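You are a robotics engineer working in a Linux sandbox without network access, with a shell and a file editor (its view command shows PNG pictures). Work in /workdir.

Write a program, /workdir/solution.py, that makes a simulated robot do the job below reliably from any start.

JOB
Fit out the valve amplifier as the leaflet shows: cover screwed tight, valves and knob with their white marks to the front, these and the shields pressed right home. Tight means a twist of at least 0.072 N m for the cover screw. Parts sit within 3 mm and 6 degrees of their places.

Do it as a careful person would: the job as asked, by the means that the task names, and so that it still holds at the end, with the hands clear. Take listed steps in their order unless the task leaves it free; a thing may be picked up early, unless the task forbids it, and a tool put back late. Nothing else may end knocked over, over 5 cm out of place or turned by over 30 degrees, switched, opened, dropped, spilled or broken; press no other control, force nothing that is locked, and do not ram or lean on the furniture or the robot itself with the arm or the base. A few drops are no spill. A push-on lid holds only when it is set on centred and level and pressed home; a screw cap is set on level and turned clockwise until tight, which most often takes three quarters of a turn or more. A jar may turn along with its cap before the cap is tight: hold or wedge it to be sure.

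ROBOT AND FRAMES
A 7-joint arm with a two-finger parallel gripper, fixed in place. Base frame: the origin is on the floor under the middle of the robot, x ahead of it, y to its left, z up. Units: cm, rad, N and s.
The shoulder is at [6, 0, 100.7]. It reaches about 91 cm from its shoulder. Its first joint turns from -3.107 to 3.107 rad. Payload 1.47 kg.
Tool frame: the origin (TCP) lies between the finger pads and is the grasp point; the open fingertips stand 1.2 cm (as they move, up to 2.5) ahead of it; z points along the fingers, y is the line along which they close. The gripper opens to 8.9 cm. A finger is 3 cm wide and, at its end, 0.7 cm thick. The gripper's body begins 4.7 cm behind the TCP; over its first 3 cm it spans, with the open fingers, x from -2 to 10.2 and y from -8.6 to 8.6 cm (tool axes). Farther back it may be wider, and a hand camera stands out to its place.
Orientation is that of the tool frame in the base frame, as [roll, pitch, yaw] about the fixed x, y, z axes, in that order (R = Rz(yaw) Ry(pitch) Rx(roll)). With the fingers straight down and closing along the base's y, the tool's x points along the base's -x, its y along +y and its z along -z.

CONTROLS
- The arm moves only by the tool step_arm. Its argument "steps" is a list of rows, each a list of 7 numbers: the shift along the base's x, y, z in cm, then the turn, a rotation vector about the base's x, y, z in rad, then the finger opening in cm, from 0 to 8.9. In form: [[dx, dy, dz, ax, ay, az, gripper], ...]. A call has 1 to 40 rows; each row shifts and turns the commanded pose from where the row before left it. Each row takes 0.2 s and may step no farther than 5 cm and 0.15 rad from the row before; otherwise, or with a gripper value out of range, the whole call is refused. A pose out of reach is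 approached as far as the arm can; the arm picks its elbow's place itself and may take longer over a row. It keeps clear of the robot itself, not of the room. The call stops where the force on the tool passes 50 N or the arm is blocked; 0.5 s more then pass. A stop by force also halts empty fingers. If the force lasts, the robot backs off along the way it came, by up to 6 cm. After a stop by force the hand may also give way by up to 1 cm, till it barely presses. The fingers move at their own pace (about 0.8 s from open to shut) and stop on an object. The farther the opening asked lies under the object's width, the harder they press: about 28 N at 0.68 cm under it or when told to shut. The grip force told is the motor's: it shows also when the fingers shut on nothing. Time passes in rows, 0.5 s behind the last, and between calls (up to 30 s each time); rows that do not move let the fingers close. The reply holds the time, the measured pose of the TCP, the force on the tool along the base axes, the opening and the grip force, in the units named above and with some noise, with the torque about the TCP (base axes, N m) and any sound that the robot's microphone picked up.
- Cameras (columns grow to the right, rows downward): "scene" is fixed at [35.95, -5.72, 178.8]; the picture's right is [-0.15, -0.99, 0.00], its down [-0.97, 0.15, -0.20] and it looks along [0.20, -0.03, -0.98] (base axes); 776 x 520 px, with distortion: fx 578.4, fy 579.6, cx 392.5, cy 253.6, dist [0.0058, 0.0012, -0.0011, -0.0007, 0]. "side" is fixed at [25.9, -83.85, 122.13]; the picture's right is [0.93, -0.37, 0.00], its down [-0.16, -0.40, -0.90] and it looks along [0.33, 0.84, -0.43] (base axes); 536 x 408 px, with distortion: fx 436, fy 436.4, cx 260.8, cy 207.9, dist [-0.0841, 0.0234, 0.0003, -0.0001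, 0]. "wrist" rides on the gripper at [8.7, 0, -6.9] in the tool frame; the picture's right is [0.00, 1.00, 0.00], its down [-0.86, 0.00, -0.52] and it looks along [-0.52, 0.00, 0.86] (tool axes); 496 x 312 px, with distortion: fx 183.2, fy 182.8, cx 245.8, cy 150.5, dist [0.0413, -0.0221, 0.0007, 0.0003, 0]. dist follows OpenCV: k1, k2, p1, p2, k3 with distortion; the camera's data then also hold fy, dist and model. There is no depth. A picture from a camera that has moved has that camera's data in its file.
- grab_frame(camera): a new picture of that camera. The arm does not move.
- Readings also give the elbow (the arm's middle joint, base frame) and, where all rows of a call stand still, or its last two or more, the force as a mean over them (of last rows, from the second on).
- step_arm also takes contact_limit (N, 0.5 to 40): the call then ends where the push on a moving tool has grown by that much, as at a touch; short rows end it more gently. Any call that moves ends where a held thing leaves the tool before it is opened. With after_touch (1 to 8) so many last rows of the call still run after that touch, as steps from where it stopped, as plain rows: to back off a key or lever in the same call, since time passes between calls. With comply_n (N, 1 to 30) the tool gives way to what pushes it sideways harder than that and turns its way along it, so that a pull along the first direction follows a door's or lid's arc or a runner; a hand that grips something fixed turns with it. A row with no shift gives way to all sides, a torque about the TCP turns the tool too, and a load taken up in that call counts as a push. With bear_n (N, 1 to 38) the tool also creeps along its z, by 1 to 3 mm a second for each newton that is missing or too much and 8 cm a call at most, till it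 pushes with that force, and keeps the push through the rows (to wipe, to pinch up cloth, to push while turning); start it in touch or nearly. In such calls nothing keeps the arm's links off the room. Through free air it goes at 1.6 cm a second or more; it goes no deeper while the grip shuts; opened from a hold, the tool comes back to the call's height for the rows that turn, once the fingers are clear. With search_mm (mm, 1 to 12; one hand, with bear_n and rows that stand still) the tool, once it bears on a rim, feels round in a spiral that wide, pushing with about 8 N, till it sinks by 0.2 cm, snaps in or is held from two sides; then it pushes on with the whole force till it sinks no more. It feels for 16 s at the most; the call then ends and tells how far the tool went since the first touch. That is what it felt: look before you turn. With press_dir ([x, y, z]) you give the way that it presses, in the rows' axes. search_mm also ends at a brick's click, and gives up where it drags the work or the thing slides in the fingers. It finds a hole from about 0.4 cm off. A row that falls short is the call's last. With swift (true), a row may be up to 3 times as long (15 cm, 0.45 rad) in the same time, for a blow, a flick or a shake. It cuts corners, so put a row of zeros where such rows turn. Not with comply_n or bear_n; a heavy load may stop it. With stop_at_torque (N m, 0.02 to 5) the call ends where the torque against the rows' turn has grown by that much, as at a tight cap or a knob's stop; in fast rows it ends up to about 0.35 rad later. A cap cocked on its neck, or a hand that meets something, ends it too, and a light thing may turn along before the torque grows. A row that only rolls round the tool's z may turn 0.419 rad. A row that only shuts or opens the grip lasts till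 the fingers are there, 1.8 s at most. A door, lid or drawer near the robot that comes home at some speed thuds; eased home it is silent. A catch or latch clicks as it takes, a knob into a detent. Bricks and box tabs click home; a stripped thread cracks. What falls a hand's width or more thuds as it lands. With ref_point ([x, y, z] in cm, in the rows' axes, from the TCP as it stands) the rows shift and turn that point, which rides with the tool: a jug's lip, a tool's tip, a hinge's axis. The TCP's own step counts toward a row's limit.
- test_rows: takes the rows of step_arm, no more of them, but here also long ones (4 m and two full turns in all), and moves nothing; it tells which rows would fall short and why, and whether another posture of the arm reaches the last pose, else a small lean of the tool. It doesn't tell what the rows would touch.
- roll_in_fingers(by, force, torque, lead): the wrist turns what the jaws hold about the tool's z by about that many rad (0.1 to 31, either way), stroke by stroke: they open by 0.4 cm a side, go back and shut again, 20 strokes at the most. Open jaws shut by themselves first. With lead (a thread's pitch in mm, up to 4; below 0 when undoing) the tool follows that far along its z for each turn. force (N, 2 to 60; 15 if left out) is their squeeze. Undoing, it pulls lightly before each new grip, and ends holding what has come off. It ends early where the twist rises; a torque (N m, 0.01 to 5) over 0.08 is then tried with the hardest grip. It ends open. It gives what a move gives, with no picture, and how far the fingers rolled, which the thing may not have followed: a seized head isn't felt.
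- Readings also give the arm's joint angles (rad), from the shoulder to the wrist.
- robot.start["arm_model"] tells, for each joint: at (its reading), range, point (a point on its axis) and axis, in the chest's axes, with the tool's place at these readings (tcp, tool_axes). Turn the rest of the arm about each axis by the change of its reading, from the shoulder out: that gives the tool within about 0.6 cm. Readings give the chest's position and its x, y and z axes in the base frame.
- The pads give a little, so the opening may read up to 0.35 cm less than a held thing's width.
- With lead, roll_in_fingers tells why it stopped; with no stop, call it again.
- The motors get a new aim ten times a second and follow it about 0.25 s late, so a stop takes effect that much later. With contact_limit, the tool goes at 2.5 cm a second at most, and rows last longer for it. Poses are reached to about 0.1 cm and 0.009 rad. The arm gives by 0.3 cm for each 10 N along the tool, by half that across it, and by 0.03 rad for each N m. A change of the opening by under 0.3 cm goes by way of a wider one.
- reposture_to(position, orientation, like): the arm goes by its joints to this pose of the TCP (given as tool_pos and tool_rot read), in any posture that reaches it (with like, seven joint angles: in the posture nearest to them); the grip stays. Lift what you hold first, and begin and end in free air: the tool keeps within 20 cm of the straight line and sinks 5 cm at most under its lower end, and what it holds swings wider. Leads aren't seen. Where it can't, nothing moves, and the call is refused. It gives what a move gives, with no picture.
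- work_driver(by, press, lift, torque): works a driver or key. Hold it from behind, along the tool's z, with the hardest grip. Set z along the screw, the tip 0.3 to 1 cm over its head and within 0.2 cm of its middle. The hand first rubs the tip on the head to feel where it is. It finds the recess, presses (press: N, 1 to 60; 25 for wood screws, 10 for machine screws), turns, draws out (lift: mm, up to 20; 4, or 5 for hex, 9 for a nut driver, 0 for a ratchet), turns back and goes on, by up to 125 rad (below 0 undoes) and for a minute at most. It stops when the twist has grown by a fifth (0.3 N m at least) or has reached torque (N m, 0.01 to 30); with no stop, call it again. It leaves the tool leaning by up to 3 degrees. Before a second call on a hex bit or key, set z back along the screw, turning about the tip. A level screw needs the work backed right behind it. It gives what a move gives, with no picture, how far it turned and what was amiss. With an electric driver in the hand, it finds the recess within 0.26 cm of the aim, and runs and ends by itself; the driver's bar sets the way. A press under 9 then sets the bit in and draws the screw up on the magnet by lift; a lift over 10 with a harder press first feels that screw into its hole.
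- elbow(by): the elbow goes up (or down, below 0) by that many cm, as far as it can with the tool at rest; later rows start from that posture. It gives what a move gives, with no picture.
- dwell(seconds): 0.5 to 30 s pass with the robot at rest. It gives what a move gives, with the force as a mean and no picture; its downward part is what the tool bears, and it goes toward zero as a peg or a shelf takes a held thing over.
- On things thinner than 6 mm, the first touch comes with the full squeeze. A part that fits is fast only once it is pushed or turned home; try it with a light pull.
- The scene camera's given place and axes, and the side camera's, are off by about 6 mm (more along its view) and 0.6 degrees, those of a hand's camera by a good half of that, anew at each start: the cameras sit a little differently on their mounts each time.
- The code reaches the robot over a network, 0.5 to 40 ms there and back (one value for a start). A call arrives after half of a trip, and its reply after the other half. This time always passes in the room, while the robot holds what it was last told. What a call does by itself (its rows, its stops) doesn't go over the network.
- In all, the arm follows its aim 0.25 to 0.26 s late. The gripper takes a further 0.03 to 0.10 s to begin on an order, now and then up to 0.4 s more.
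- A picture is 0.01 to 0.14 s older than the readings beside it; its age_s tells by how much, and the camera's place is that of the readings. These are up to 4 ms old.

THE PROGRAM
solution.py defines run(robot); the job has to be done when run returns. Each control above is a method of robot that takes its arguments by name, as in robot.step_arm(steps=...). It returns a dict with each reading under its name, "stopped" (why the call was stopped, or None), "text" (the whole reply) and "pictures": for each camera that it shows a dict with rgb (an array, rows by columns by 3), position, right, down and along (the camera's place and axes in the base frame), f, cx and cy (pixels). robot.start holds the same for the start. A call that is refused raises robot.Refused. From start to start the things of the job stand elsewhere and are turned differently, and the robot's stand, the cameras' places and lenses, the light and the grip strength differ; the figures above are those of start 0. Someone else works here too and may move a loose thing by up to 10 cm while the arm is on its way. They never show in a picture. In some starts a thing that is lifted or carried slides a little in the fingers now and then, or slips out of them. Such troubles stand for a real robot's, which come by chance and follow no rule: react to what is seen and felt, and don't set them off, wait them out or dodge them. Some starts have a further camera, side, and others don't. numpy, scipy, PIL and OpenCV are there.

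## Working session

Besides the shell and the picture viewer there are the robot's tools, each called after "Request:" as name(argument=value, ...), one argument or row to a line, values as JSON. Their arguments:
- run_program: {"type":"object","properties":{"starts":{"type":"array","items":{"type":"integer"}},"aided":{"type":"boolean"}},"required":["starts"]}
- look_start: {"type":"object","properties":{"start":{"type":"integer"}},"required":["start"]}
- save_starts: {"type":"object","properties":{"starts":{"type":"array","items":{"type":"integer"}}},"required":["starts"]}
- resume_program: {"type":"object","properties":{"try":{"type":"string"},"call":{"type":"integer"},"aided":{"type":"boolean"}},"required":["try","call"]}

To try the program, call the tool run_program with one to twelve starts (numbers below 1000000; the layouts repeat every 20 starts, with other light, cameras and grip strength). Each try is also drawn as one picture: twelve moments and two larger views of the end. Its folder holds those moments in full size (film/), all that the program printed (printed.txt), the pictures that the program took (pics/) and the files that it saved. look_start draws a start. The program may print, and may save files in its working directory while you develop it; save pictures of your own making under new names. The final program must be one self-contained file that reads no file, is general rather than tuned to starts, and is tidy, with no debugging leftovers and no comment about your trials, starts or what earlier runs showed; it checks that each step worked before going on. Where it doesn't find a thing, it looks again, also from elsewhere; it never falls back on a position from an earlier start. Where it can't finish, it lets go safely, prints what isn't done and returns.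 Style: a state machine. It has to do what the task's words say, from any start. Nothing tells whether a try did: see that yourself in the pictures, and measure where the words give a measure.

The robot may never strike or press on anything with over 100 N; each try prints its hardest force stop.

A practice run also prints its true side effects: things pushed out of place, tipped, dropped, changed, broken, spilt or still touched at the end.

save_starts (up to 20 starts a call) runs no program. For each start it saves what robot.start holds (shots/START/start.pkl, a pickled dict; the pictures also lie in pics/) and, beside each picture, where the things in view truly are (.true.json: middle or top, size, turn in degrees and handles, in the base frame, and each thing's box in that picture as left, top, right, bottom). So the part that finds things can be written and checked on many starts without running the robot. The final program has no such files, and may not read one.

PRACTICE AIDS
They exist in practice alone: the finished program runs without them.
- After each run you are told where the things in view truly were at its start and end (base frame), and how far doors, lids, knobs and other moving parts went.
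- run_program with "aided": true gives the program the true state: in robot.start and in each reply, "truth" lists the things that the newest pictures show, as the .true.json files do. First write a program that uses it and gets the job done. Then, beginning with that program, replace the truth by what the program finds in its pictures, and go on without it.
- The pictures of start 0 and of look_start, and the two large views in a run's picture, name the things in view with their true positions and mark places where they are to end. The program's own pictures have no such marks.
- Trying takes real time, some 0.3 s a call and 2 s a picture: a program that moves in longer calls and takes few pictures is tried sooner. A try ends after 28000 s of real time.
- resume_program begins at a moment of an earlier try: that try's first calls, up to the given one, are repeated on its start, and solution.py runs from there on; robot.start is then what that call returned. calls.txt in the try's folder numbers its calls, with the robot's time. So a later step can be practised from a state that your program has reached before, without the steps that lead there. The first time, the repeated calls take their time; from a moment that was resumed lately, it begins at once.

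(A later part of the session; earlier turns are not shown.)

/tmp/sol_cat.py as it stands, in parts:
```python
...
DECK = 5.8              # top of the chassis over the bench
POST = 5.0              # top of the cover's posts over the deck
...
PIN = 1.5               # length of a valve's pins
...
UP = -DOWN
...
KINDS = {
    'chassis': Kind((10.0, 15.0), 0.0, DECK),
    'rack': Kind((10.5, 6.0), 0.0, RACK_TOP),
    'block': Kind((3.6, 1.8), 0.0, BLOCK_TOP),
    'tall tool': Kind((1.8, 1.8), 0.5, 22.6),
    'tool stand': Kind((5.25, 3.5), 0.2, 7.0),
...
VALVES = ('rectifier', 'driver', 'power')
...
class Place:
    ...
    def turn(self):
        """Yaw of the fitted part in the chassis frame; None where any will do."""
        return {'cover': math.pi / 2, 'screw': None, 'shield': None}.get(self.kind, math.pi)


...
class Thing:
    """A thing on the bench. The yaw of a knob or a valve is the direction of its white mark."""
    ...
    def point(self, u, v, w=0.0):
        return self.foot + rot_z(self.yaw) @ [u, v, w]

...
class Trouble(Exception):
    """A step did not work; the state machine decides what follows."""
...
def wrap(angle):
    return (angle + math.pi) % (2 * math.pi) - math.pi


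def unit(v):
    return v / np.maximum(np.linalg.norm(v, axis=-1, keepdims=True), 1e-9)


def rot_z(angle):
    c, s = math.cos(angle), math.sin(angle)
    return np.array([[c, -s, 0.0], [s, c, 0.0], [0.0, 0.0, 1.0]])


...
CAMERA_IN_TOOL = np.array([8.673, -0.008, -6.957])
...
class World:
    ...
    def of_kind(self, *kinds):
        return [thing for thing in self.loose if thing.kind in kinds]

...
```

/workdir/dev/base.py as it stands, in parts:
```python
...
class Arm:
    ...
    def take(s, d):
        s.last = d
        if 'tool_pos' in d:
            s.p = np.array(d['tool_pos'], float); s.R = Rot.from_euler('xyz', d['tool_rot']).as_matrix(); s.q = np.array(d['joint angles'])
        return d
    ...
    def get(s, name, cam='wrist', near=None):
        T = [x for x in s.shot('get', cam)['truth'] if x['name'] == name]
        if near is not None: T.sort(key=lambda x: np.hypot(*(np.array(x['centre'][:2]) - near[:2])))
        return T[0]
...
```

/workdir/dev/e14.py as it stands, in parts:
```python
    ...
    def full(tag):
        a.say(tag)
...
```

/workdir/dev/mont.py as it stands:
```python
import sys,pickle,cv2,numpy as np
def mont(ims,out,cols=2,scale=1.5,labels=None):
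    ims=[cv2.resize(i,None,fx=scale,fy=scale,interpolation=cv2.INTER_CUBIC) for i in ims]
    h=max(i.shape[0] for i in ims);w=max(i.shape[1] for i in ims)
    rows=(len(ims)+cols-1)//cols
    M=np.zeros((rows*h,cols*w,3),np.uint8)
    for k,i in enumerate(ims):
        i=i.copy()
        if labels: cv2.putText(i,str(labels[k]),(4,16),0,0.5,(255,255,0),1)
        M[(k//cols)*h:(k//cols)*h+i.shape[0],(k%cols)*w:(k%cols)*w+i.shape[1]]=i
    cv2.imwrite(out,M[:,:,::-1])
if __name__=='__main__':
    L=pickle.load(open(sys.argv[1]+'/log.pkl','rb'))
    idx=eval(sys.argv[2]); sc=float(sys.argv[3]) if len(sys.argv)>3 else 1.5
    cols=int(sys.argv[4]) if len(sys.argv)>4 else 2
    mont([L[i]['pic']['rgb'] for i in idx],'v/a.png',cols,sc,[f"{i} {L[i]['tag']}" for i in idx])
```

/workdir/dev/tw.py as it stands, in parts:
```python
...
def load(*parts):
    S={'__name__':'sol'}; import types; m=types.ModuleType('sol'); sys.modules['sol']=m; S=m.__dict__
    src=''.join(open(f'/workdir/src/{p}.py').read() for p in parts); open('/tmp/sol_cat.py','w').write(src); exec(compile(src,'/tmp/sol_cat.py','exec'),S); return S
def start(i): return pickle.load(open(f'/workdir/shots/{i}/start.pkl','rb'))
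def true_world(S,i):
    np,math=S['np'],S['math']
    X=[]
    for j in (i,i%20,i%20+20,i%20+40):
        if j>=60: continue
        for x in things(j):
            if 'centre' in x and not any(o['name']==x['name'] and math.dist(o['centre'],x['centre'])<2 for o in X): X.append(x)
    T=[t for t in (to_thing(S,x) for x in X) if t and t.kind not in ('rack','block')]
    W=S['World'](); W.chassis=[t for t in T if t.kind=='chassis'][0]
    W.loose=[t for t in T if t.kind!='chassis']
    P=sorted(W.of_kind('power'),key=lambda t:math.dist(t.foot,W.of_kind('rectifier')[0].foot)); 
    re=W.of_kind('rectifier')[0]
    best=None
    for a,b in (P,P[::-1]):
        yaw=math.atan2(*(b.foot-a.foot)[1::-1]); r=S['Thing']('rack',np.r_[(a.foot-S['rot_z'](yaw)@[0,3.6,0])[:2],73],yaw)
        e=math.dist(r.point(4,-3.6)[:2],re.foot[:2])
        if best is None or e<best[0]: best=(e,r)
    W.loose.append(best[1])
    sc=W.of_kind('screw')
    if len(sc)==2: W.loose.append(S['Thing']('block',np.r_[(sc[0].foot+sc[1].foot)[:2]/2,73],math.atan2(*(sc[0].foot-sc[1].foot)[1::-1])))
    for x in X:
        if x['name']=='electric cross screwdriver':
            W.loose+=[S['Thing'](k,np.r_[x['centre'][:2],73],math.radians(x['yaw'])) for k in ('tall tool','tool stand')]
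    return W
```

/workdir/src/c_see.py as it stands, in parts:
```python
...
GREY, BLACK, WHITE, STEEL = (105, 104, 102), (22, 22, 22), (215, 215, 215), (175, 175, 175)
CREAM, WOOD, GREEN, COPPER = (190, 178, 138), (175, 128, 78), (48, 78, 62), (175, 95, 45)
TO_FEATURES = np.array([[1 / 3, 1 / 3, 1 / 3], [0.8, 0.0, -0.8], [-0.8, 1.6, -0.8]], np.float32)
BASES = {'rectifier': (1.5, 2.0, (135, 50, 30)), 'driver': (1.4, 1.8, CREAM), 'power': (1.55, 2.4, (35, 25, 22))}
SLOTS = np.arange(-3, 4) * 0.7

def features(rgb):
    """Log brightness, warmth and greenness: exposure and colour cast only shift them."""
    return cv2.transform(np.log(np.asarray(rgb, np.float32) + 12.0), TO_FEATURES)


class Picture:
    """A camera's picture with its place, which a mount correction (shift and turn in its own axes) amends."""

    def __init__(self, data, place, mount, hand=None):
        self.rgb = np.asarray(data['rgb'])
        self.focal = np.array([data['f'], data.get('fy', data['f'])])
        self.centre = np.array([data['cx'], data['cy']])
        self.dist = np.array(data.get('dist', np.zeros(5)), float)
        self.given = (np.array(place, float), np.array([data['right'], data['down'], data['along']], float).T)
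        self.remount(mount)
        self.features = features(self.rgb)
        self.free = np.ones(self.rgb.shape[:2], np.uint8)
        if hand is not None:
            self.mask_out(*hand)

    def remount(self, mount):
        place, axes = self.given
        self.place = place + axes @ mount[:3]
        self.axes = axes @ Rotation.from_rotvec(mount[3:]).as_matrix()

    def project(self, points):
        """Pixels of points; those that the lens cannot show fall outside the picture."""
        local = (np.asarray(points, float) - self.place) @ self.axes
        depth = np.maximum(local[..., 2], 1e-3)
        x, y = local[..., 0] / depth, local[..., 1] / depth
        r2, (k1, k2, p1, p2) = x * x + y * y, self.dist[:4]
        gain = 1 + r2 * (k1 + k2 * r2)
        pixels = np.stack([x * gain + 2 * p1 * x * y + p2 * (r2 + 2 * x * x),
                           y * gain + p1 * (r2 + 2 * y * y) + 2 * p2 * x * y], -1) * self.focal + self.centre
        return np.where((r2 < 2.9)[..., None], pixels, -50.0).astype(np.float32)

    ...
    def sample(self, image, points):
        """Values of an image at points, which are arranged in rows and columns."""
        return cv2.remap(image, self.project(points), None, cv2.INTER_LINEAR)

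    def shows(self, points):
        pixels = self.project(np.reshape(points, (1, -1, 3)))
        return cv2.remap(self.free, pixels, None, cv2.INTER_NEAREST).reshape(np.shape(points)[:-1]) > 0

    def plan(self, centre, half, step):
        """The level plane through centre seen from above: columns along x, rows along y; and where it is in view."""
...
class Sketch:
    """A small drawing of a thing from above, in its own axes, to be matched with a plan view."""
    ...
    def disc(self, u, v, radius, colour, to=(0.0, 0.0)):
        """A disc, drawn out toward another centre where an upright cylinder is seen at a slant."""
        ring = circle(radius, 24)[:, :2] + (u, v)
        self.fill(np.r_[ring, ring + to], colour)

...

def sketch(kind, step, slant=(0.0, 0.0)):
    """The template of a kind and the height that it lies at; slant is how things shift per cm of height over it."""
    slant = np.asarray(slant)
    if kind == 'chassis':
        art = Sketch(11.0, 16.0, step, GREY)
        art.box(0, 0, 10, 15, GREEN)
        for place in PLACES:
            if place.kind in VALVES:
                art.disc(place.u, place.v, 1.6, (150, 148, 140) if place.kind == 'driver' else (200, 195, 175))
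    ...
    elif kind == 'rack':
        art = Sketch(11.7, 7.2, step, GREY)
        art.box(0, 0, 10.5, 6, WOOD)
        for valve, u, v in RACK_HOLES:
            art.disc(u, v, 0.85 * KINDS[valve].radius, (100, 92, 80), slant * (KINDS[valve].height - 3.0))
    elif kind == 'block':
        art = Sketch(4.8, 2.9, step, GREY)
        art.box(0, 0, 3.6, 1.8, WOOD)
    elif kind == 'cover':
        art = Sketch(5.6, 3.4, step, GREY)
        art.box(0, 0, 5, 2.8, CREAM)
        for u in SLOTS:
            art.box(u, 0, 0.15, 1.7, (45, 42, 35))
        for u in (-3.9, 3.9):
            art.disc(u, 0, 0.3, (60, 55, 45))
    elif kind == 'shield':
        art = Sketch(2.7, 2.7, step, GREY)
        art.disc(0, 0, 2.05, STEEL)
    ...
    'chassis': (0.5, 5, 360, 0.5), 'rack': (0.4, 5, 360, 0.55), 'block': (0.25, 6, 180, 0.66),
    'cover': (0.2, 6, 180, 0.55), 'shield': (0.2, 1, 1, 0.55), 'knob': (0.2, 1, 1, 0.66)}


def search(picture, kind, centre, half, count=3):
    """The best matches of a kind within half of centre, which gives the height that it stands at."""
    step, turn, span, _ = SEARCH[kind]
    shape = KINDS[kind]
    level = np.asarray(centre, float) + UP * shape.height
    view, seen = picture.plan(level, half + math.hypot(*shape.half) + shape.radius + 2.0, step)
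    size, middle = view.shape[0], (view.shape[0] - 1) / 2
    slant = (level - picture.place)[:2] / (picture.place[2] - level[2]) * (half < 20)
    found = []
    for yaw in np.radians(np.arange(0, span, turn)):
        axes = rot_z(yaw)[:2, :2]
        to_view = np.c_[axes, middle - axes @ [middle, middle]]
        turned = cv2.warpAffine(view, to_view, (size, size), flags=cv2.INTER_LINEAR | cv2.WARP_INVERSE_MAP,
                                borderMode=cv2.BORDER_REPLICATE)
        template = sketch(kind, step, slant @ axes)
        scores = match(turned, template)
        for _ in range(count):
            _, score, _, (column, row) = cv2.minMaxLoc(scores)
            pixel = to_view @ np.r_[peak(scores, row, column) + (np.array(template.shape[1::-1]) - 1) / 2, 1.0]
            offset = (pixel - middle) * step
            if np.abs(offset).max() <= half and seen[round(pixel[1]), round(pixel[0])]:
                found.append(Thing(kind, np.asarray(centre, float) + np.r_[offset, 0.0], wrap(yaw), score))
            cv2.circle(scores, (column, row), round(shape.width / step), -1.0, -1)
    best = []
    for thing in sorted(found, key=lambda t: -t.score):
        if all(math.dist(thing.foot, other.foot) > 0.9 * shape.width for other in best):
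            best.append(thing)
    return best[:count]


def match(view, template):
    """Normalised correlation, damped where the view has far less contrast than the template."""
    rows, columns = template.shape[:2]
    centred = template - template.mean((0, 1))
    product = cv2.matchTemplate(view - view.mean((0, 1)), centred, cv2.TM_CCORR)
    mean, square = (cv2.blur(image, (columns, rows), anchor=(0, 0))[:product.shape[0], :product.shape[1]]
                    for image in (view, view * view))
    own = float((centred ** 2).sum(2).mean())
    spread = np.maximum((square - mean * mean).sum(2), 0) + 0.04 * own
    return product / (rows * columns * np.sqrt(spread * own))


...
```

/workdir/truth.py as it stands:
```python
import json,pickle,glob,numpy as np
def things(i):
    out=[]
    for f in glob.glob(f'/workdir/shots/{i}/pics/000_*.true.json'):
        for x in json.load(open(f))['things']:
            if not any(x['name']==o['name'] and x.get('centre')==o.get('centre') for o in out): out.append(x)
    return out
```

```bash
cd /workdir; python3 - <<'E'
p='src/c_see.py'; s=open(p).read()
s=s.replace("""BASES = {'rectifier': (1.5, 2.0, (135, 50, 30)), 'driver': (1.4, 1.8, CREAM), 'power': (1.55, 2.4, (35, 25, 22))}
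""","""BLUE, YELLOW = (28, 62, 150), (200, 150, 20)
# Radius and top of a valve's base, and radius and height of the rim of its silvered cap.
VALVE_LOOKS = {'rectifier': (1.53, 4.05, 1.25, 10.5), 'driver': (1.47, 4.05, 1.02, 8.72), 'power': (1.56, 4.1, 1.36, 12.18)}
""")
s=s.replace("""        self.features = features(self.rgb)
""","""        self.features = features(self.rgb)
        smooth = cv2.GaussianBlur(self.features, (0, 0), 0.6)
        self.slopes = [cv2.Sobel(smooth, -1, *order, scale=1 / 8) for order in ((1, 0), (0, 1))]
""")
s=s.replace("""    elif kind == 'cover':
        art = Sketch(5.6""","""    elif kind == 'tool stand':
        art = Sketch(6.4, 4.7, step, GREY)
        art.box(0, 0, 5.25, 3.5, WOOD)
        art.disc(*(3.0 * slant), 2.2, tool, 12.0 * slant)
    elif kind == 'cover':
        art = Sketch(5.6""").replace("def sketch(kind, step, slant=(0.0, 0.0)):","def sketch(kind, step, slant, tool=GREY):")
open(p,'w').write(s)
E
cat > src/d_fit.py <<'E'


class Outline:
    """The edges of a kind that show from an eye point, as short strokes of three points in the kind's own frame."""

    def __init__(self, kind, eye):
        self.eye, self.facing, self.strokes = eye, math.atan2(eye[1], eye[0]), []
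        shape = KINDS.get(kind)
        if kind in ('rack', 'block', 'tool stand'):
            self.box(*shape.half, 0.0, shape.height, 1.2)
        elif kind == 'tall tool':
            self.box(2.1, 2.1, 9.5, shape.height, 1.2)
        elif kind == 'cover':
            self.box(*shape.half, 0.0, shape.height, 1.0)
            for u, side in itertools.product(SLOTS, (-0.15, 0.15)):
                self.line((u + side, -1.5, shape.height), (u + side, 1.5, shape.height), 1.5)
            for u in (-3.9, 3.9):
                self.arc(0.3, shape.height, centre=(u, 0.0))
        elif kind in VALVES:
            radius, top, cap, cap_height = VALVE_LOOKS[kind]
            self.tube(radius, PIN, top)
            self.arc(radius, top, 1.2)
            self.arc(cap, cap_height)
        elif kind == 'shield':
            self.tube(2.07, 0.0, shape.height, 1.5)
            self.arc(2.07, shape.height)
            self.arc(0.9, shape.height)
        elif kind == 'knob':
            self.tube(shape.radius, 0.0, shape.height)
            self.arc(shape.radius, shape.height, 1.3, back=True)
        elif kind == 'screw':
            self.arc(shape.radius, shape.height - 0.15)
            self.tube(0.2, 0.8, 1.2, 0.4, foot=False)
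        elif kind == 'post':
            self.arc(0.55, 0.0)
            self.arc(0.25, 0.0)
        elif kind == 'chassis':
            for name, u, v, w in LANDMARKS:
                self.strokes += [stroke + (u, v, DECK + w) for stroke in Outline(name, eye - (u, v, DECK + w)).strokes]
        else:
            self.socket(kind)

    def socket(self, kind):
        """The pin holes of a socket, or the dots round the knob's shaft, with the white dot in front."""
        if kind == 'dial':
            dots = [(1.85, angle, 0.13) for angle in range(-120, 151, 30)] + [(1.85, 180, 0.25)]
        elif kind == 'small socket':
            dots = [(0.963, angle, 0.22) for angle in (180, 90, -90, 30, -30)] + [(2.4, 180, 0.25)]
        else:
            dots = [(0.8, 44, 0.25), (0.8, -44, 0.25), (0.826, 134, 0.25), (0.826, -134, 0.25), (2.4, 180, 0.25)]
            self.arc(1.6, 0.0)
        for distance, angle, radius in dots:
            self.arc(radius, 0.0, centre=(rot_z(math.radians(angle)) @ [distance, 0, 0])[:2])

    def add(self, points):
        self.strokes += list(points.reshape(-1, 3, 3))

    def line(self, a, b, step):
        count = 3 * max(1, round(math.dist(a, b) / step))
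        self.add(np.asarray(a, float) + np.outer((np.arange(count) + 0.5) / count, np.subtract(b, a)))

    def arc(self, radius, z, span=math.pi, centre=(0.0, 0.0), back=False):
        count = 3 * max(6 if span > 3 else 4, round(2 * span * radius / 0.6))
        angles = self.facing + math.pi * back + span * (2 * (np.arange(count) + 0.5) / count - 1)
        self.add(np.stack([centre[0] + radius * np.cos(angles), centre[1] + radius * np.sin(angles), np.full(count, z)], 1))

    def tube(self, radius, low, high, step=0.6, foot=True):
        edge = math.acos(min(radius / math.hypot(*self.eye[:2]), 1.0))
        for angle in (self.facing - edge, self.facing + edge):
            self.line(rot_z(angle) @ [radius, 0, low], rot_z(angle) @ [radius, 0, high], step)
        if foot:
            self.arc(radius, low, edge)

    def box(self, half_u, half_v, low, high, step):
        corners = np.array([(-half_u, -half_v), (half_u, -half_v), (half_u, half_v), (-half_u, half_v)])
        for a, b in zip(corners, np.roll(corners, -1, 0)):
            self.line((*a, high), (*b, high), step)
            if (self.eye[:2] - (a + b) / 2) @ unit(a + b) > 1.0:
                self.line((*a, low), (*b, low), step)


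# Landmarks on the bare chassis: look, u, v, height over the deck.
LANDMARKS = (('socket', -0.2, 0.0, 0.04), ('socket', -0.4, 11.8, 0.04), ('socket', -0.4, -11.8, 0.04),
             ('small socket', -6.0, 6.8, 0.04), ('small socket', -6.0, -6.8, 0.04), ('dial', -6.6, 0.0, 0.01),
             ('post', 6.6, 3.9, POST), ('post', 6.6, -3.9, POST))


def level_freedoms(shift, turn=0.0):
    """How far a standing thing may be from where it is expected: rows of a shift and a turn."""
    return np.array([[shift, 0, 0, 0, 0, 0], [0, shift, 0, 0, 0, 0], [0, 0, 0, 0, 0, turn]])[:3 if turn else 2]


def fit_outline(picture, kind, foot, axes, freedoms, hidden=None):
    """Move a thing within its freedoms until its edges lie on the picture's: foot, axes and a score from 0 to 1."""
    amounts, score = np.zeros(len(freedoms)), 0.0

    def placed(amount):
        twist = amount @ freedoms
        return foot + twist[:3], Rotation.from_rotvec(twist[3:]).as_matrix() @ axes

    for pixel_step in (1.2, 0.5, 0.2, 0.08):
        at, turned = placed(amounts)
        own = np.array(Outline(kind, (picture.place - at) @ turned).strokes)
        clear = picture.shows(at + own @ turned.T).all(1)
        if hidden is not None:
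            clear &= ~hidden(at + own[:, 1] @ turned.T)
        if clear.sum() < max(6, 0.3 * len(own)):
            return foot, axes, 0.0
        own = own[clear]
        pixels = picture.project(at + own @ turned.T)
        along = unit(pixels[:, 2] - pixels[:, 0])
        moves = np.array([picture.project(a + own @ t.T) - pixels for a, t in map(placed, amounts + 0.1 * np.eye(len(amounts)))]) * 10
        steps = pixel_step / np.maximum(np.abs(moves).max((1, 2, 3)), 1.0)
        counts = np.minimum(np.ceil(1 / steps), 14) if pixel_step > 1 else np.full(len(steps), 3)
        steps = 1 / counts if pixel_step > 1 else steps
        grid = np.array(list(itertools.product(*(np.arange(-n, n + 1) * step for n, step in zip(counts, steps)))))
        trials = (pixels + np.tensordot(grid, moves, 1)).reshape(len(grid), -1, 2).astype(np.float32)
        slope_x, slope_y = (cv2.remap(image, trials, None, cv2.INTER_LINEAR).reshape(len(grid), -1, 3, 3).mean(2)
                            for image in picture.slopes)
        contrast = np.linalg.norm(slope_x * along[:, 1:] - slope_y * along[:, :1], axis=2)
        scores = (contrast / (contrast + 0.05)).mean(1)
        best = np.argmax(scores - 0.02 * ((amounts + grid) ** 2).sum(1))
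        amounts, score = amounts + grid[best], float(scores[best])
    return *placed(amounts), score


def fit_thing(picture, thing, shift, turn=0.0, hidden=None):
    """A standing thing as the picture has it."""
    foot, axes, score = fit_outline(picture, thing.kind, thing.foot, rot_z(thing.yaw), level_freedoms(shift, turn), hidden)
    return Thing(thing.kind, foot, math.atan2(axes[1, 0], axes[0, 0]), score)


def find_mark(picture, kind, foot, axes):
    """Direction of the white mark in the part's own frame, and how clearly it stands out."""
    step = math.radians(1.5)
    eye = (picture.place - foot) @ axes
    angles = math.atan2(eye[1], eye[0]) + np.arange(-120, 120) * step
    if kind == 'knob':
        rings, width, span = [(r, KINDS[kind].height) for r in np.linspace(0.65, 1.2, 6)], 16, 120
    else:
        rings, width, span = [(VALVE_LOOKS[kind][0], z) for z in np.linspace(PIN + 0.35, PIN + 1.9, 8)], 10, 42
    own = np.array([np.stack([r * np.cos(angles), r * np.sin(angles), np.full(len(angles), z)], 1) for r, z in rings])
    points = foot + own @ axes.T
    blue = cv2.GaussianBlur(np.log(picture.rgb[..., 2].astype(np.float32) + 12.0), (0, 0), 0.5)
    rows = picture.sample(blue, points)
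    flanks = np.roll(rows, width, 1), np.roll(rows, -width, 1)
    ridge = np.median(np.where(picture.shows(points), rows - np.maximum(*flanks), 0.0), axis=0)
    ridge[np.abs(np.arange(-120, 120)) > span] = 0.0
    best = int(np.argmax(ridge))
    around = np.arange(best - width, best + width + 1)
    profile = rows.mean(0).take(around, mode='wrap')
    profile -= np.linspace(profile[0], profile[-1], len(profile))
    weights = np.maximum(profile - 0.4 * profile.max(), 0) + 1e-9
    return wrap(angles[0] + step * (weights @ around) / weights.sum()), float(ridge[best])


def calibrate(pictures, chassis, mount):
    """Correct the hand camera's mount and the chassis' pose together, from the landmarks in several views."""
    own = np.array([(u, v, DECK + w) for _, u, v, w in LANDMARKS])
    nominal = chassis.foot[2]

    def landmarks(x):
        return x[6:9] + own @ rot_z(x[9]).T

    def misses(x):
        for picture in pictures:
            picture.remount(x[:6])
        predicted = [picture.project(landmarks(x), float) for picture in pictures]
        return np.r_[np.ravel([predicted[view][index] - pixel for view, index, pixel in seen]),
                     0.3 * x[:3], 15.0 * x[3:6], 1.0 * (x[8] - nominal)]

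    x = np.r_[mount, chassis.foot, chassis.yaw]
    for shift in (0.3, 0.15):
        seen = []
        for view, picture in enumerate(pictures):
            picture.remount(x[:6])
            whole = fit_thing(picture, Thing('chassis', x[6:9], x[9]), 3 * shift, 0.1 * shift)
            for index, (name, *_) in enumerate(LANDMARKS):
                found = fit_thing(picture, Thing(name, whole.point(*own[index]), whole.yaw), shift)
                if found.score > 0.45:
                    seen.append((view, index, picture.project(found.foot, float)))
        if len(seen) < 4 * len(pictures):
            raise Trouble('too few landmarks of the chassis are in view')
        result = least_squares(misses, x, loss='soft_l1', f_scale=0.3)
        x = result.x
    return x[:6], Thing('chassis', x[6:9], wrap(x[9]), 1.0), float(np.median(np.abs(result.fun)))
E
python3 - <<'E'
p='/workdir/src/c_see.py'; s=open(p).read()
s=s.replace("def project(self, points):","def project(self, points, precision=np.float32):").replace("-50.0).astype(np.float32)","-50.0).astype(precision)")
open(p,'w').write(s)
E
cat > dev/t_fit.py <<'E'
import sys,json,time,os,pickle; sys.path.insert(0,'dev')
from tw import *; import numpy as np, math, cv2
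np.set_printoptions(precision=3,suppress=True,linewidth=200)
S=load('a_head','b_plan','c_see','d_fit'); globals().update({k:v for k,v in S.items() if not k.startswith('__')})
st=start(0); R0=Rotation.from_euler('xyz',st['tool_rot']).as_matrix()
b=np.array(st['pictures']['wrist']['position'])-(np.array(st['tool_pos'])+R0@CAMERA_IN_TOOL); m=pickle.load(open('dev/m0.pkl','rb'))
L=pickle.load(open('runs/002_start0/log.pkl','rb')); M=pickle.load(open('runs/003_start0/log.pkl','rb'))
def P17(n):
    d=json.load(open(f'runs/017_start0/pics/{n:03d}_wrist.json')); d['rgb']=cv2.imread(f'runs/017_start0/pics/{n:03d}_wrist.png')[:,:,::-1]; return d
pic=lambda d: Picture(d,np.array(d['position'])-b,m)
W=true_world(S,0)
print(m)
for idx in ([6,7,9],[6,8,10],[7,8,9,10,11]):
    t0=time.time(); r=calibrate([pic(M[i]['pic']) for i in idx],Thing('chassis',np.array([54.0,-8.2,73]),0.02),np.zeros(6)); print(r,time.time()-t0)
for name,d in [(n,P17(n)) for n in (5,42,80,117,150,182,216)]+[(l['tag'],l['pic']) for l in (L[7],L[8],L[9],L[10],L[11],L[16],L[17],M[3],M[5],M[12])]:
    p=pic(d); print(name)
    for t in W.loose:
        uv=p.project(t.foot+UP*2); dist=np.linalg.norm(t.foot-p.place)
        if not(40<uv[0]<456 and 10<uv[1]<200) or dist>40: continue
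        box=KINDS[t.kind].half[0]>0; t0=time.time()
        f=fit_thing(p,Thing(t.kind,t.foot+[0.3,-0.25,0],t.yaw+0.04*box),0.8,0.1*box)
        mk=find_mark(p,t.kind,f.foot,rot_z(t.yaw)) if t.kind in VALVES+('knob',) else (0,0)
        g=fit_thing(p,Thing(t.kind,t.foot+[3,-2.5,0],t.yaw),0.8,0.1*box)
        print(f'   {t.kind:10s} d={dist:.0f} err {(f.foot-t.foot)[:2]} yaw {math.degrees(wrap(f.yaw-t.yaw)):.1f} score {f.score:.2f} off {g.score:.2f} mark {math.degrees(mk[0]):.1f} {mk[1]:.2f} {time.time()-t0:.2f}s')
E
export OMP_NUM_THREADS=1; python3 dev/t_fit.py
```

```text
[ 0.32   0.162 -0.196 -0.002 -0.    -0.006]
(array([ 0.31 ,  0.18 , -0.188, -0.001,  0.   , -0.004]), Thing(kind='chassis', foot=array([53.764, -8.009, 72.976]), yaw=np.float64(-0.0019182604461218666), score=1.0), 0.07192432910107982) 1.480025291442871
(array([ 0.311,  0.198, -0.522, -0.002,  0.   , -0.007]), Thing(kind='chassis', foot=array([53.737, -8.016, 73.281]), yaw=np.float64(0.0021134186944080646), score=1.0), 0.09339905818615536) 1.10744047164917
(array([ 0.321,  0.166, -0.224, -0.001,  0.   , -0.005]), Thing(kind='chassis', foot=array([53.761, -8.009, 72.985]), yaw=np.float64(-0.0005737894929862541), score=1.0), 0.10276545951847993) 2.2016239166259766
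5
   cover      d=16 err [-0.081 -0.   ] yaw 0.1 score 0.86 off 0.34 mark 0.0 0.00 0.26s
   screw      d=18 err [0.081 0.081] yaw 0.0 score 0.74 off 0.00 mark 0.0 0.00 0.00s
   knob       d=18 err [-0.085 -0.115] yaw 0.0 score 0.71 off 0.26 mark -4.5 1.35 0.01s
   shield     d=18 err [-0.079  0.076] yaw 0.0 score 0.71 off 0.25 mark 0.0 0.00 0.02s
   block      d=20 err [0.042 0.057] yaw 0.7 score 0.76 off 0.47 mark 0.0 0.00 0.05s
42
   rectifier  d=23 err [0.079 0.032] yaw 0.0 score 0.68 off 0.46 mark -10.0 0.95 0.01s
   driver     d=27 err [ 0.002 -0.063] yaw 0.0 score 0.66 off 0.55 mark 142.9 0.01 0.01s
   driver     d=23 err [-0.083  0.049] yaw 0.0 score 0.61 off 0.40 mark -112.0 0.00 0.01s
   power      d=26 err [-0.063  0.002] yaw 0.0 score 0.74 off 0.42 mark -59.1 0.00 0.01s
   power      d=27 err [-0.054  0.082] yaw 0.0 score 0.59 off 0.49 mark 29.6 0.31 0.01s
   rack       d=25 err [-0.017  0.031] yaw 0.3 score 0.70 off 0.27 mark 0.0 0.00 0.20s
80
   rectifier  d=24 err [0.426 0.25 ] yaw 0.0 score 0.39 off 0.32 mark 9.2 0.06 0.01s
   driver     d=26 err [0.081 0.027] yaw 0.0 score 0.62 off 0.46 mark 140.8 0.13 0.01s
   driver     d=22 err [-0.085  0.032] yaw 0.0 score 0.68 off 0.44 mark -1.2 0.08 0.01s
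   power      d=26 err [-0.077  0.098] yaw 0.0 score 0.69 off 0.39 mark 124.5 0.00 0.01s
   power      d=29 err [-0.022  0.125] yaw 0.0 score 0.71 off 0.36 mark -4.4 1.21 0.01s
   rack       d=25 err [-0.055  0.018] yaw 0.5 score 0.69 off 0.31 mark 0.0 0.00 0.18s
117
   rectifier  d=29 err [0.535 0.177] yaw 0.0 score 0.53 off 0.36 mark -113.4 0.06 0.01s
   driver     d=22 err [0.035 0.014] yaw 0.0 score 0.69 off 0.38 mark -3.2 0.21 0.01s
   driver     d=24 err [ 0.232 -0.207] yaw 0.0 score 0.39 off 0.23 mark -78.1 0.02 0.01s
   power      d=26 err [0.128 0.065] yaw 0.0 score 0.67 off 0.46 mark -4.2 0.75 0.01s
   rack       d=27 err [-0.08   0.024] yaw 0.5 score 0.61 off 0.28 mark 0.0 0.00 0.19s
150
   cover      d=26 err [-0.154  0.02 ] yaw 0.2 score 0.65 off 0.44 mark 0.0 0.00 0.14s
   screw      d=29 err [-0.044  0.058] yaw 0.0 score 0.71 off 0.42 mark 0.0 0.00 0.00s
   knob       d=22 err [0.426 0.098] yaw 0.0 score 0.14 off 0.29 mark -38.5 0.01 0.01s
   shield     d=22 err [-0.093  0.112] yaw 0.0 score 0.62 off 0.40 mark 0.0 0.00 0.02s
   block      d=31 err [-0.125  0.098] yaw 1.3 score 0.73 off 0.40 mark 0.0 0.00 0.03s
182
   cover      d=22 err [-0.136 -0.026] yaw -0.0 score 0.82 off 0.37 mark 0.0 0.00 0.37s
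   screw      d=25 err [-0.093  0.101] yaw 0.0 score 0.70 off 0.51 mark 0.0 0.00 0.00s
   screw      d=26 err [-0.054  0.046] yaw 0.0 score 0.70 off 0.13 mark 0.0 0.00 0.00s
   shield     d=20 err [ 0.01  -0.285] yaw 0.0 score 0.07 off 0.16 mark 0.0 0.00 0.02s
   shield     d=22 err [0.011 0.082] yaw 0.0 score 0.70 off 0.36 mark 0.0 0.00 0.01s
   block      d=27 err [-0.066  0.05 ] yaw 0.5 score 0.75 off 0.33 mark 0.0 0.00 0.04s
216
   rectifier  d=25 err [ 0.332 -0.709] yaw 0.0 score 0.39 off 0.27 mark -24.8 0.06 0.01s
   driver     d=23 err [0.205 0.097] yaw 0.0 score 0.42 off 0.22 mark 148.4 0.05 0.01s
   driver     d=23 err [0.284 0.209] yaw 0.0 score 0.48 off 0.22 mark 96.3 0.00 0.01s
   power      d=24 err [-0.074 -0.004] yaw 0.0 score 0.69 off 0.36 mark -101.5 0.00 0.01s
   power      d=27 err [0.073 0.054] yaw 0.0 score 0.63 off 0.45 mark -1.1 1.63 0.01s
   rack       d=24 err [-0.018 -0.001] yaw 0.6 score 0.66 off 0.24 mark 0.0 0.00 0.14s
   tall tool  d=32 err [1.288 0.489] yaw 0.1 score 0.65 off 0.44 mark 0.0 0.00 0.01s
   tool stand d=32 err [ 0.098 -0.117] yaw 0.5 score 0.63 off 0.44 mark 0.0 0.00 0.05s
cover
   cover      d=22 err [-0.035 -0.008] yaw 0.5 score 0.73 off 0.35 mark 0.0 0.00 0.13s
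   knob       d=22 err [-0.035 -0.042] yaw 0.0 score 0.84 off 0.45 mark -0.1 1.49 0.01s
   shield     d=18 err [-0.043  0.022] yaw 0.0 score 0.72 off 0.37 mark 0.0 0.00 0.02s
   shield     d=20 err [-0.022  0.068] yaw 0.0 score 0.62 off 0.28 mark 0.0 0.00 0.02s
cover_top
   cover      d=20 err [-0.151 -0.066] yaw -0.5 score 0.77 off 0.34 mark 0.0 0.00 0.19s
   knob       d=21 err [-0.088 -0.107] yaw 0.0 score 0.80 off 0.43 mark 0.5 1.45 0.01s
   shield     d=18 err [-0.024 -0.041] yaw 0.0 score 0.58 off 0.37 mark 0.0 0.00 0.02s
   shield     d=20 err [-0.026  0.052] yaw 0.0 score 0.64 off 0.23 mark 0.0 0.00 0.02s
screws_top
   cover      d=20 err [-0.111 -0.035] yaw -0.3 score 0.78 off 0.37 mark 0.0 0.00 0.19s
   knob       d=21 err [-0.064 -0.041] yaw 0.0 score 0.81 off 0.44 mark 0.8 1.49 0.01s
   shield     d=18 err [-0.008 -0.001] yaw 0.0 score 0.61 off 0.36 mark 0.0 0.00 0.02s
   shield     d=20 err [0.011 0.078] yaw 0.0 score 0.64 off 0.24 mark 0.0 0.00 0.02s
driver
   cover      d=23 err [-0.17  -0.161] yaw 0.1 score 0.78 off 0.37 mark 0.0 0.00 0.09s
   screw      d=30 err [-0.004 -0.121] yaw 0.0 score 0.65 off 0.49 mark 0.0 0.00 0.00s
   screw      d=30 err [ 0.209 -0.193] yaw 0.0 score 0.69 off 0.22 mark 0.0 0.00 0.00s
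   knob       d=24 err [-0.25  -0.193] yaw 0.0 score 0.60 off 0.45 mark 7.0 0.56 0.01s
   shield     d=19 err [-0.127 -0.069] yaw 0.0 score 0.66 off 0.40 mark 0.0 0.00 0.02s
   shield     d=21 err [-0.103 -0.043] yaw 0.0 score 0.55 off 0.25 mark 0.0 0.00 0.02s
   block      d=31 err [ 0.043 -0.2  ] yaw 1.8 score 0.63 off 0.44 mark 0.0 0.00 0.02s
driver_top
   cover      d=23 err [-0.128 -0.007] yaw 0.1 score 0.85 off 0.37 mark 0.0 0.00 0.14s
   screw      d=26 err [-0.08   0.134] yaw 0.0 score 0.71 off 0.51 mark 0.0 0.00 0.00s
   screw      d=26 err [-0.02   0.042] yaw 0.0 score 0.71 off 0.22 mark 0.0 0.00 0.00s
   knob       d=24 err [-0.072 -0.03 ] yaw 0.0 score 0.80 off 0.42 mark 0.5 1.34 0.01s
   shield     d=24 err [-0.004  0.071] yaw 0.0 score 0.68 off 0.24 mark 0.0 0.00 0.02s
   block      d=27 err [-0.053  0.065] yaw 0.9 score 0.74 off 0.39 mark 0.0 0.00 0.02s
rack
rack_top
rack_a
   rectifier  d=27 err [-0.014  0.033] yaw 0.0 score 0.64 off 0.44 mark 0.6 1.44 0.01s
   driver     d=27 err [-0.035 -0.135] yaw 0.0 score 0.52 off 0.37 mark 50.5 0.10 0.01s
   driver     d=24 err [0.    0.069] yaw 0.0 score 0.70 off 0.50 mark -1.2 0.12 0.01s
   power      d=28 err [-0.157 -0.05 ] yaw 0.0 score 0.71 off 0.46 mark 125.5 0.02 0.01s
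   rack       d=27 err [ 0.004 -0.004] yaw 0.3 score 0.67 off 0.35 mark 0.0 0.00 0.15s
rack_c
   driver     d=19 err [ 0.024 -0.114] yaw 0.0 score 0.71 off 0.49 mark -1.4 0.33 0.01s
   driver     d=24 err [ 0.012 -0.114] yaw 0.0 score 0.66 off 0.46 mark -74.9 0.03 0.01s
   power      d=24 err [ 0.017 -0.047] yaw 0.0 score 0.71 off 0.39 mark -3.5 1.73 0.01s
   rack       d=26 err [-0.055  0.004] yaw 0.5 score 0.56 off 0.45 mark 0.0 0.00 0.21s
   tall tool  d=27 err [ 0.3  -0.25] yaw 2.3 score 0.00 off 0.71 mark 0.0 0.00 0.01s
   tool stand d=27 err [ 0.101 -0.029] yaw 0.1 score 0.67 off 0.41 mark 0.0 0.00 0.07s
knob_top
   cover      d=22 err [-0.078 -0.023] yaw -0.0 score 0.84 off 0.28 mark 0.0 0.00 0.21s
   knob       d=20 err [0.123 0.032] yaw 0.0 score 0.48 off 0.26 mark -2.8 1.58 0.01s
   shield     d=25 err [0.04 0.07] yaw 0.0 score 0.64 off 0.32 mark 0.0 0.00 0.01s
   block      d=24 err [0.018 0.069] yaw 0.6 score 0.73 off 0.00 mark 0.0 0.00 0.02s
```

```bash
cd /workdir; python3 - <<'E'
p='src/c_see.py'; s=open(p).read()
s=s.replace("""        smooth = cv2.GaussianBlur(self.features, (0, 0), 0.6)
        self.slopes = [cv2.Sobel(smooth, -1, *order, scale=1 / 8) for order in ((1, 0), (0, 1))]
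""","""        sharp, mean = (cv2.GaussianBlur(self.rgb.astype(np.float32), (0, 0), blur) for blur in (0.6, 3.0))
        self.slopes = [cv2.transform(cv2.Sobel(sharp, -1, *order, scale=1 / 8) / (mean + 12.0), TO_FEATURES)
                       for order in ((1, 0), (0, 1))]
""")
s=s.replace("""    def __init__(self, data, place, mount, hand=None):""","""    def __init__(self, data, place, mount=np.zeros(6), hand=None):""")
s=s.replace("""    'cover': (0.2, 6, 180, 0.55), 'shield': (0.2, 1, 1, 0.55), 'knob': (0.2, 1, 1, 0.66)}""","""    'cover': (0.2, 6, 180, 0.55), 'shield': (0.2, 1, 1, 0.55), 'knob': (0.2, 1, 1, 0.66), 'tool stand': (0.3, 6, 180, 0.5)}""")
s=s.replace("def search(picture, kind, centre, half, count=3):","def search(picture, kind, centre, half, count=3, colour=GREY):").replace("sketch(kind, step, slant @ axes)","sketch(kind, step, slant @ axes, colour)")
s=s.replace('''def match(view, template):''','''def find_tall_tools(picture, centre, half):
    """The stands of the electric drivers, which show as large blue or yellow patches."""
    step, stands = 0.4, []
    view, seen = picture.plan(centre + UP * 16.0, half, step)
    warmth = view[..., 1] - np.median(view[..., 1])
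    for colour, mask in ((BLUE, warmth < -0.55), (YELLOW, (warmth > 0.85) & (view[..., 2] > 0.35))):
        mask = cv2.morphologyEx((mask & seen).astype(np.uint8), cv2.MORPH_OPEN, np.ones((4, 4), np.uint8))
        _, _, stats, middles = cv2.connectedComponentsWithStats(mask)
        for area, middle in zip(stats[1:, cv2.CC_STAT_AREA] * step ** 2, middles[1:]):
            if 11.0 < area < 110.0:
                near = centre + np.r_[(middle - (len(view) - 1) / 2) * step, 0.0]
                stands += search(picture, 'tool stand', near, 4.0, 1, colour)
    return stands


def match(view, template):''')
open(p,'w').write(s)
E
cat > dev/t_tall.py <<'E'
import sys,time,json; sys.path.insert(0,'dev')
from tw import *; import numpy as np, math
from multiprocessing import Pool
import cv2; cv2.setNumThreads(1)
np.set_printoptions(precision=2,suppress=True,linewidth=200)
S=load('a_head','b_plan','c_see','d_fit'); globals().update({k:v for k,v in S.items() if not k.startswith('__')})
def one(i):
    st=start(i); d=st['pictures']['scene']; pic=Picture(d,d['position']); W=true_world(S,i)
    c=search(pic,'chassis',np.array([40,-15,73.]),50,1)[0]
    c=fit_thing(pic,c,0.8,0.07)
    foot,axes,sc=fit_outline(pic,'chassis',c.foot,rot_z(c.yaw),np.r_[level_freedoms(0.3,0.02),[np.r_[unit(c.foot-pic.place)*3,0,0,0]]])
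    out=f'{i} ch {foot-W.chassis.foot} {sc:.2f}'
    turn=rot_z(W.chassis.yaw)@axes.T
    pic.place=W.chassis.foot+turn@(pic.place-foot); pic.axes=turn@pic.axes
    for s in find_tall_tools(pic,W.chassis.foot,60):
        f=fit_thing(pic,s,0.6,0.1); T=sorted(W.of_kind('tool stand'),key=lambda t:math.dist(t.foot,s.foot))
        if T and math.dist(T[0].foot,s.foot)<6: out+=f' | {s.score:.2f} {f.score:.2f} {(s.foot-T[0].foot)[:2]} {(f.foot-T[0].foot)[:2]} {math.degrees(wrap(2*(f.yaw-T[0].yaw))/2):.0f}'
        else: out+=f' | ?{s.score:.2f} {f.score:.2f} {(rot_z(-c.yaw)@(s.foot-c.foot))[:2].round()}'
    return out
if __name__=='__main__':
    with Pool(2) as p:
        for o in p.imap(one,eval(sys.argv[1])): print(o,flush=True)
E
export OMP_NUM_THREADS=1; python3 dev/t_tall.py "range(40)"
```

```text
0 ch [-0.73  0.38 -0.77] 0.68 | ?0.85 0.42 [ 19. -29.] | 0.64 0.50 [2.27 4.06] [2.04 4.7 ] -38
1 ch [ 1.34 -0.33  0.19] 0.70 | 0.84 0.56 [0.73 0.07] [ 0.53 -0.01] 1
2 ch [ 0.34 -0.4   0.24] 0.85 | 0.83 0.32 [ 0.91 -0.52] [ 0.89 -0.67] 46 | ?0.57 0.36 [ 8. 48.]
3 ch [ 0.6  -0.42  0.55] 0.79 | 0.76 0.66 [ 0.25 -1.06] [ 0.12 -0.14] 1 | 0.78 0.63 [-0.28  0.64] [-0.19 -0.09] -0
4 ch [-0.12 -0.42  0.25] 0.75 | 0.79 0.60 [ 0.3 -0.7] [ 0.08 -0.05] 1 | ?0.62 0.56 [12. 52.]
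5 ch [-0.04  1.01 -0.33] 0.78 | 0.80 0.44 [ 0.25 -0.56] [ 0.64 -0.13] 15 | 0.63 0.41 [0.58 2.5 ] [0.33 3.08] -56
6 ch [0.67 0.37 0.  ] 0.72 | 0.82 0.72 [ 0.39 -0.11] [0.07 0.07] 0 | ?0.56 0.50 [10. 53.]
7 ch [0.2  0.41 0.65] 0.73 | ?0.83 0.42 [ 11. -29.] | ?0.59 0.53 [19. 49.]
8 ch [-0.22 -0.3   0.26] 0.78 | 0.84 0.46 [ 0.48 -0.53] [ 0.9  -0.43] 21 | 0.65 0.36 [0.05 1.53] [0.34 1.25] -72
9 ch [ 0.74 -1.31  0.69] 0.70 | 0.85 0.64 [ 0.79 -0.41] [ 0.22 -0.18] -0 | ?0.58 0.53 [12. 53.]
10 ch [ 1.02  0.33 -0.74] 0.76 | ?0.82 0.48 [ 23. -23.] | 0.64 0.55 [2.03 4.45] [1.65 5.07] -36
11 ch [ 0.05  0.14 -0.2 ] 0.76 | ?0.83 0.39 [-22.  19.] | 0.53 0.51 [-0.85 -0.54] [-0.88  0.02] 20
12 ch [ 0.47  1.62 -0.61] 0.71 | 0.81 0.61 [ 0.21 -0.53] [0.26 0.14] 6 | ?0.73 0.64 [ 9. 45.]
13 ch [16.92 -8.82  0.  ] 0.13 | ?0.78 0.64 [-8. 53.] | ?0.60 0.52 [  3. -28.]
14 ch [ 0.24 -1.14 -0.34] 0.71 | ?0.70 0.64 [ 22. -26.] | 0.77 0.46 [0.28 0.63] [0.52 0.05] -15
15 ch [-0.57  1.69  0.1 ] 0.70 | 0.83 0.36 [ 0.22 -0.53] [ 0.06 -0.71] 43 | 0.62 0.54 [2.61 5.22] [2.46 5.78] -29
16 ch [ 1.64  1.56 -0.34] 0.76 | ?0.81 0.38 [ 20. -23.] | ?0.69 0.61 [ 6. 46.]
17 ch [-0.08  0.28  0.  ] 0.82 | ?0.85 0.40 [ 21. -20.] | ?0.63 0.33 [ 9. 48.]
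18 ch [-0.1   0.06 -0.96] 0.71 | ?0.79 0.56 [ 19. -25.] | ?0.58 0.54 [12. 53.]
19 ch [-0.92 -0.49 -0.42] 0.69 | ?0.78 0.47 [ 21. -23.] | ?0.59 0.50 [13. 53.]
20 ch [-0.39  0.95 -0.53] 0.69 | ?0.77 0.65 [ 18. -30.] | 0.64 0.76 [0.06 0.48] [-0.01 -0.02] -1
21 ch [ 0.85 -0.11 -0.11] 0.72 | 0.59 0.77 [-0.22 -0.35] [-0.01  0.02] -1 | ?0.57 0.58 [ 6. 55.]
22 ch [-0.52  0.11 -0.96] 0.82 | 0.84 0.36 [ 0.6  -0.37] [ 0.5  -0.63] 46 | ?0.56 0.44 [11. 50.]
23 ch [0.04 0.8  0.61] 0.75 | 0.82 0.45 [ 0.12 -0.56] [ 0.68 -0.3 ] 17 | 0.63 0.51 [1.92 4.98] [1.45 5.54] -31
24 ch [ 0.05  0.22 -0.96] 0.74 | 0.73 0.61 [ 0.23 -0.62] [-0.17  0.05] -0 | ?0.73 0.63 [ 9. 47.]
25 ch [-33.65 -15.58   0.  ] 0.14 | ?0.46 0.22 [-58.  64.] | ?0.77 0.66 [-71. -10.]
26 ch [ 0.67 -0.22  0.19] 0.70 | 0.75 0.67 [ 0.31 -0.68] [ 0.11 -0.01] -0 | 0.75 0.65 [-0.26  0.87] [-0.04  0.07] 0
27 ch [-0.28  0.16  0.27] 0.79 | ?0.84 0.37 [ 12. -29.] | ?0.61 0.53 [20. 49.]
28 ch [ 0.44 -1.62 -0.23] 0.78 | 0.69 0.72 [ 0.03 -0.43] [ 0.12 -0.04] -0 | 0.65 0.53 [-0.81  3.7 ] [-0.28  4.35] 8
29 ch [ 0.47  0.59 -0.63] 0.84 | 0.84 0.34 [ 0.59 -0.65] [ 0.74 -0.2 ] 41 | 0.66 0.39 [0.6  2.26] [0.33 2.64] -61
30 ch [-0.57 -0.73  0.75] 0.72 | ?0.83 0.48 [ 24. -21.] | 0.71 0.65 [0.02 0.89] [-0.08  0.04] 3
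31 ch [ 1.5  -0.01  0.92] 0.80 | ?0.76 0.61 [-20.  20.] | 0.68 0.61 [-0.76  0.82] [-0.22  0.1 ] 2
32 ch [ 1.46  0.18 -0.63] 0.75 | 0.73 0.65 [ 0.03 -0.48] [ 0.14 -0.06] -0 | ?0.64 0.52 [ 7. 51.]
33 ch [10.81 -8.09 -0.37] 0.20 | ?0.77 0.64 [ 20. -27.] | ?0.60 0.47 [11. 55.]
34 ch [ 0.49 -0.24 -0.94] 0.78 | ?0.79 0.35 [ 21. -27.] | 0.62 0.57 [2.59 5.08] [2.5  5.59] -28
35 ch [-1.23 -0.26  0.47] 0.73 | 0.70 0.67 [-0.16 -0.52] [ 0.14 -0.07] 1 | 0.66 0.42 [-0.97  2.94] [-1.77  3.24] -86
36 ch [-0.54  0.73  0.49] 0.66 | ?0.80 0.70 [ 22. -21.] | ?0.51 0.49 [12. 53.]
37 ch [-0.81  0.17  0.33] 0.76 | ?0.84 0.36 [ 21. -21.] | ?0.68 0.64 [10. 47.]
38 ch [13.38  0.88 -0.14] 0.26 | ?0.80 0.73 [ 17. -26.] | ?0.50 0.47 [ 9. 46.]
39 ch [12.53  0.36 -0.52] 0.30 | ?0.74 0.65 [ 19. -24.] | ?0.61 0.52 [11. 51.]
```

```bash
cd /workdir; python3 -c "
import sys,pickle,cv2,numpy as np; sys.path.insert(0,'dev')
from mont import *
f=lambda n: cv2.imread(f'shots/{n}/pics/000_scene.png')[:,:,::-1]
N=(13,25,33,38,39,16)
mont([f(n) for n in N],'v/a.png',3,0.62,N)
"
```

```text
(no output)
```

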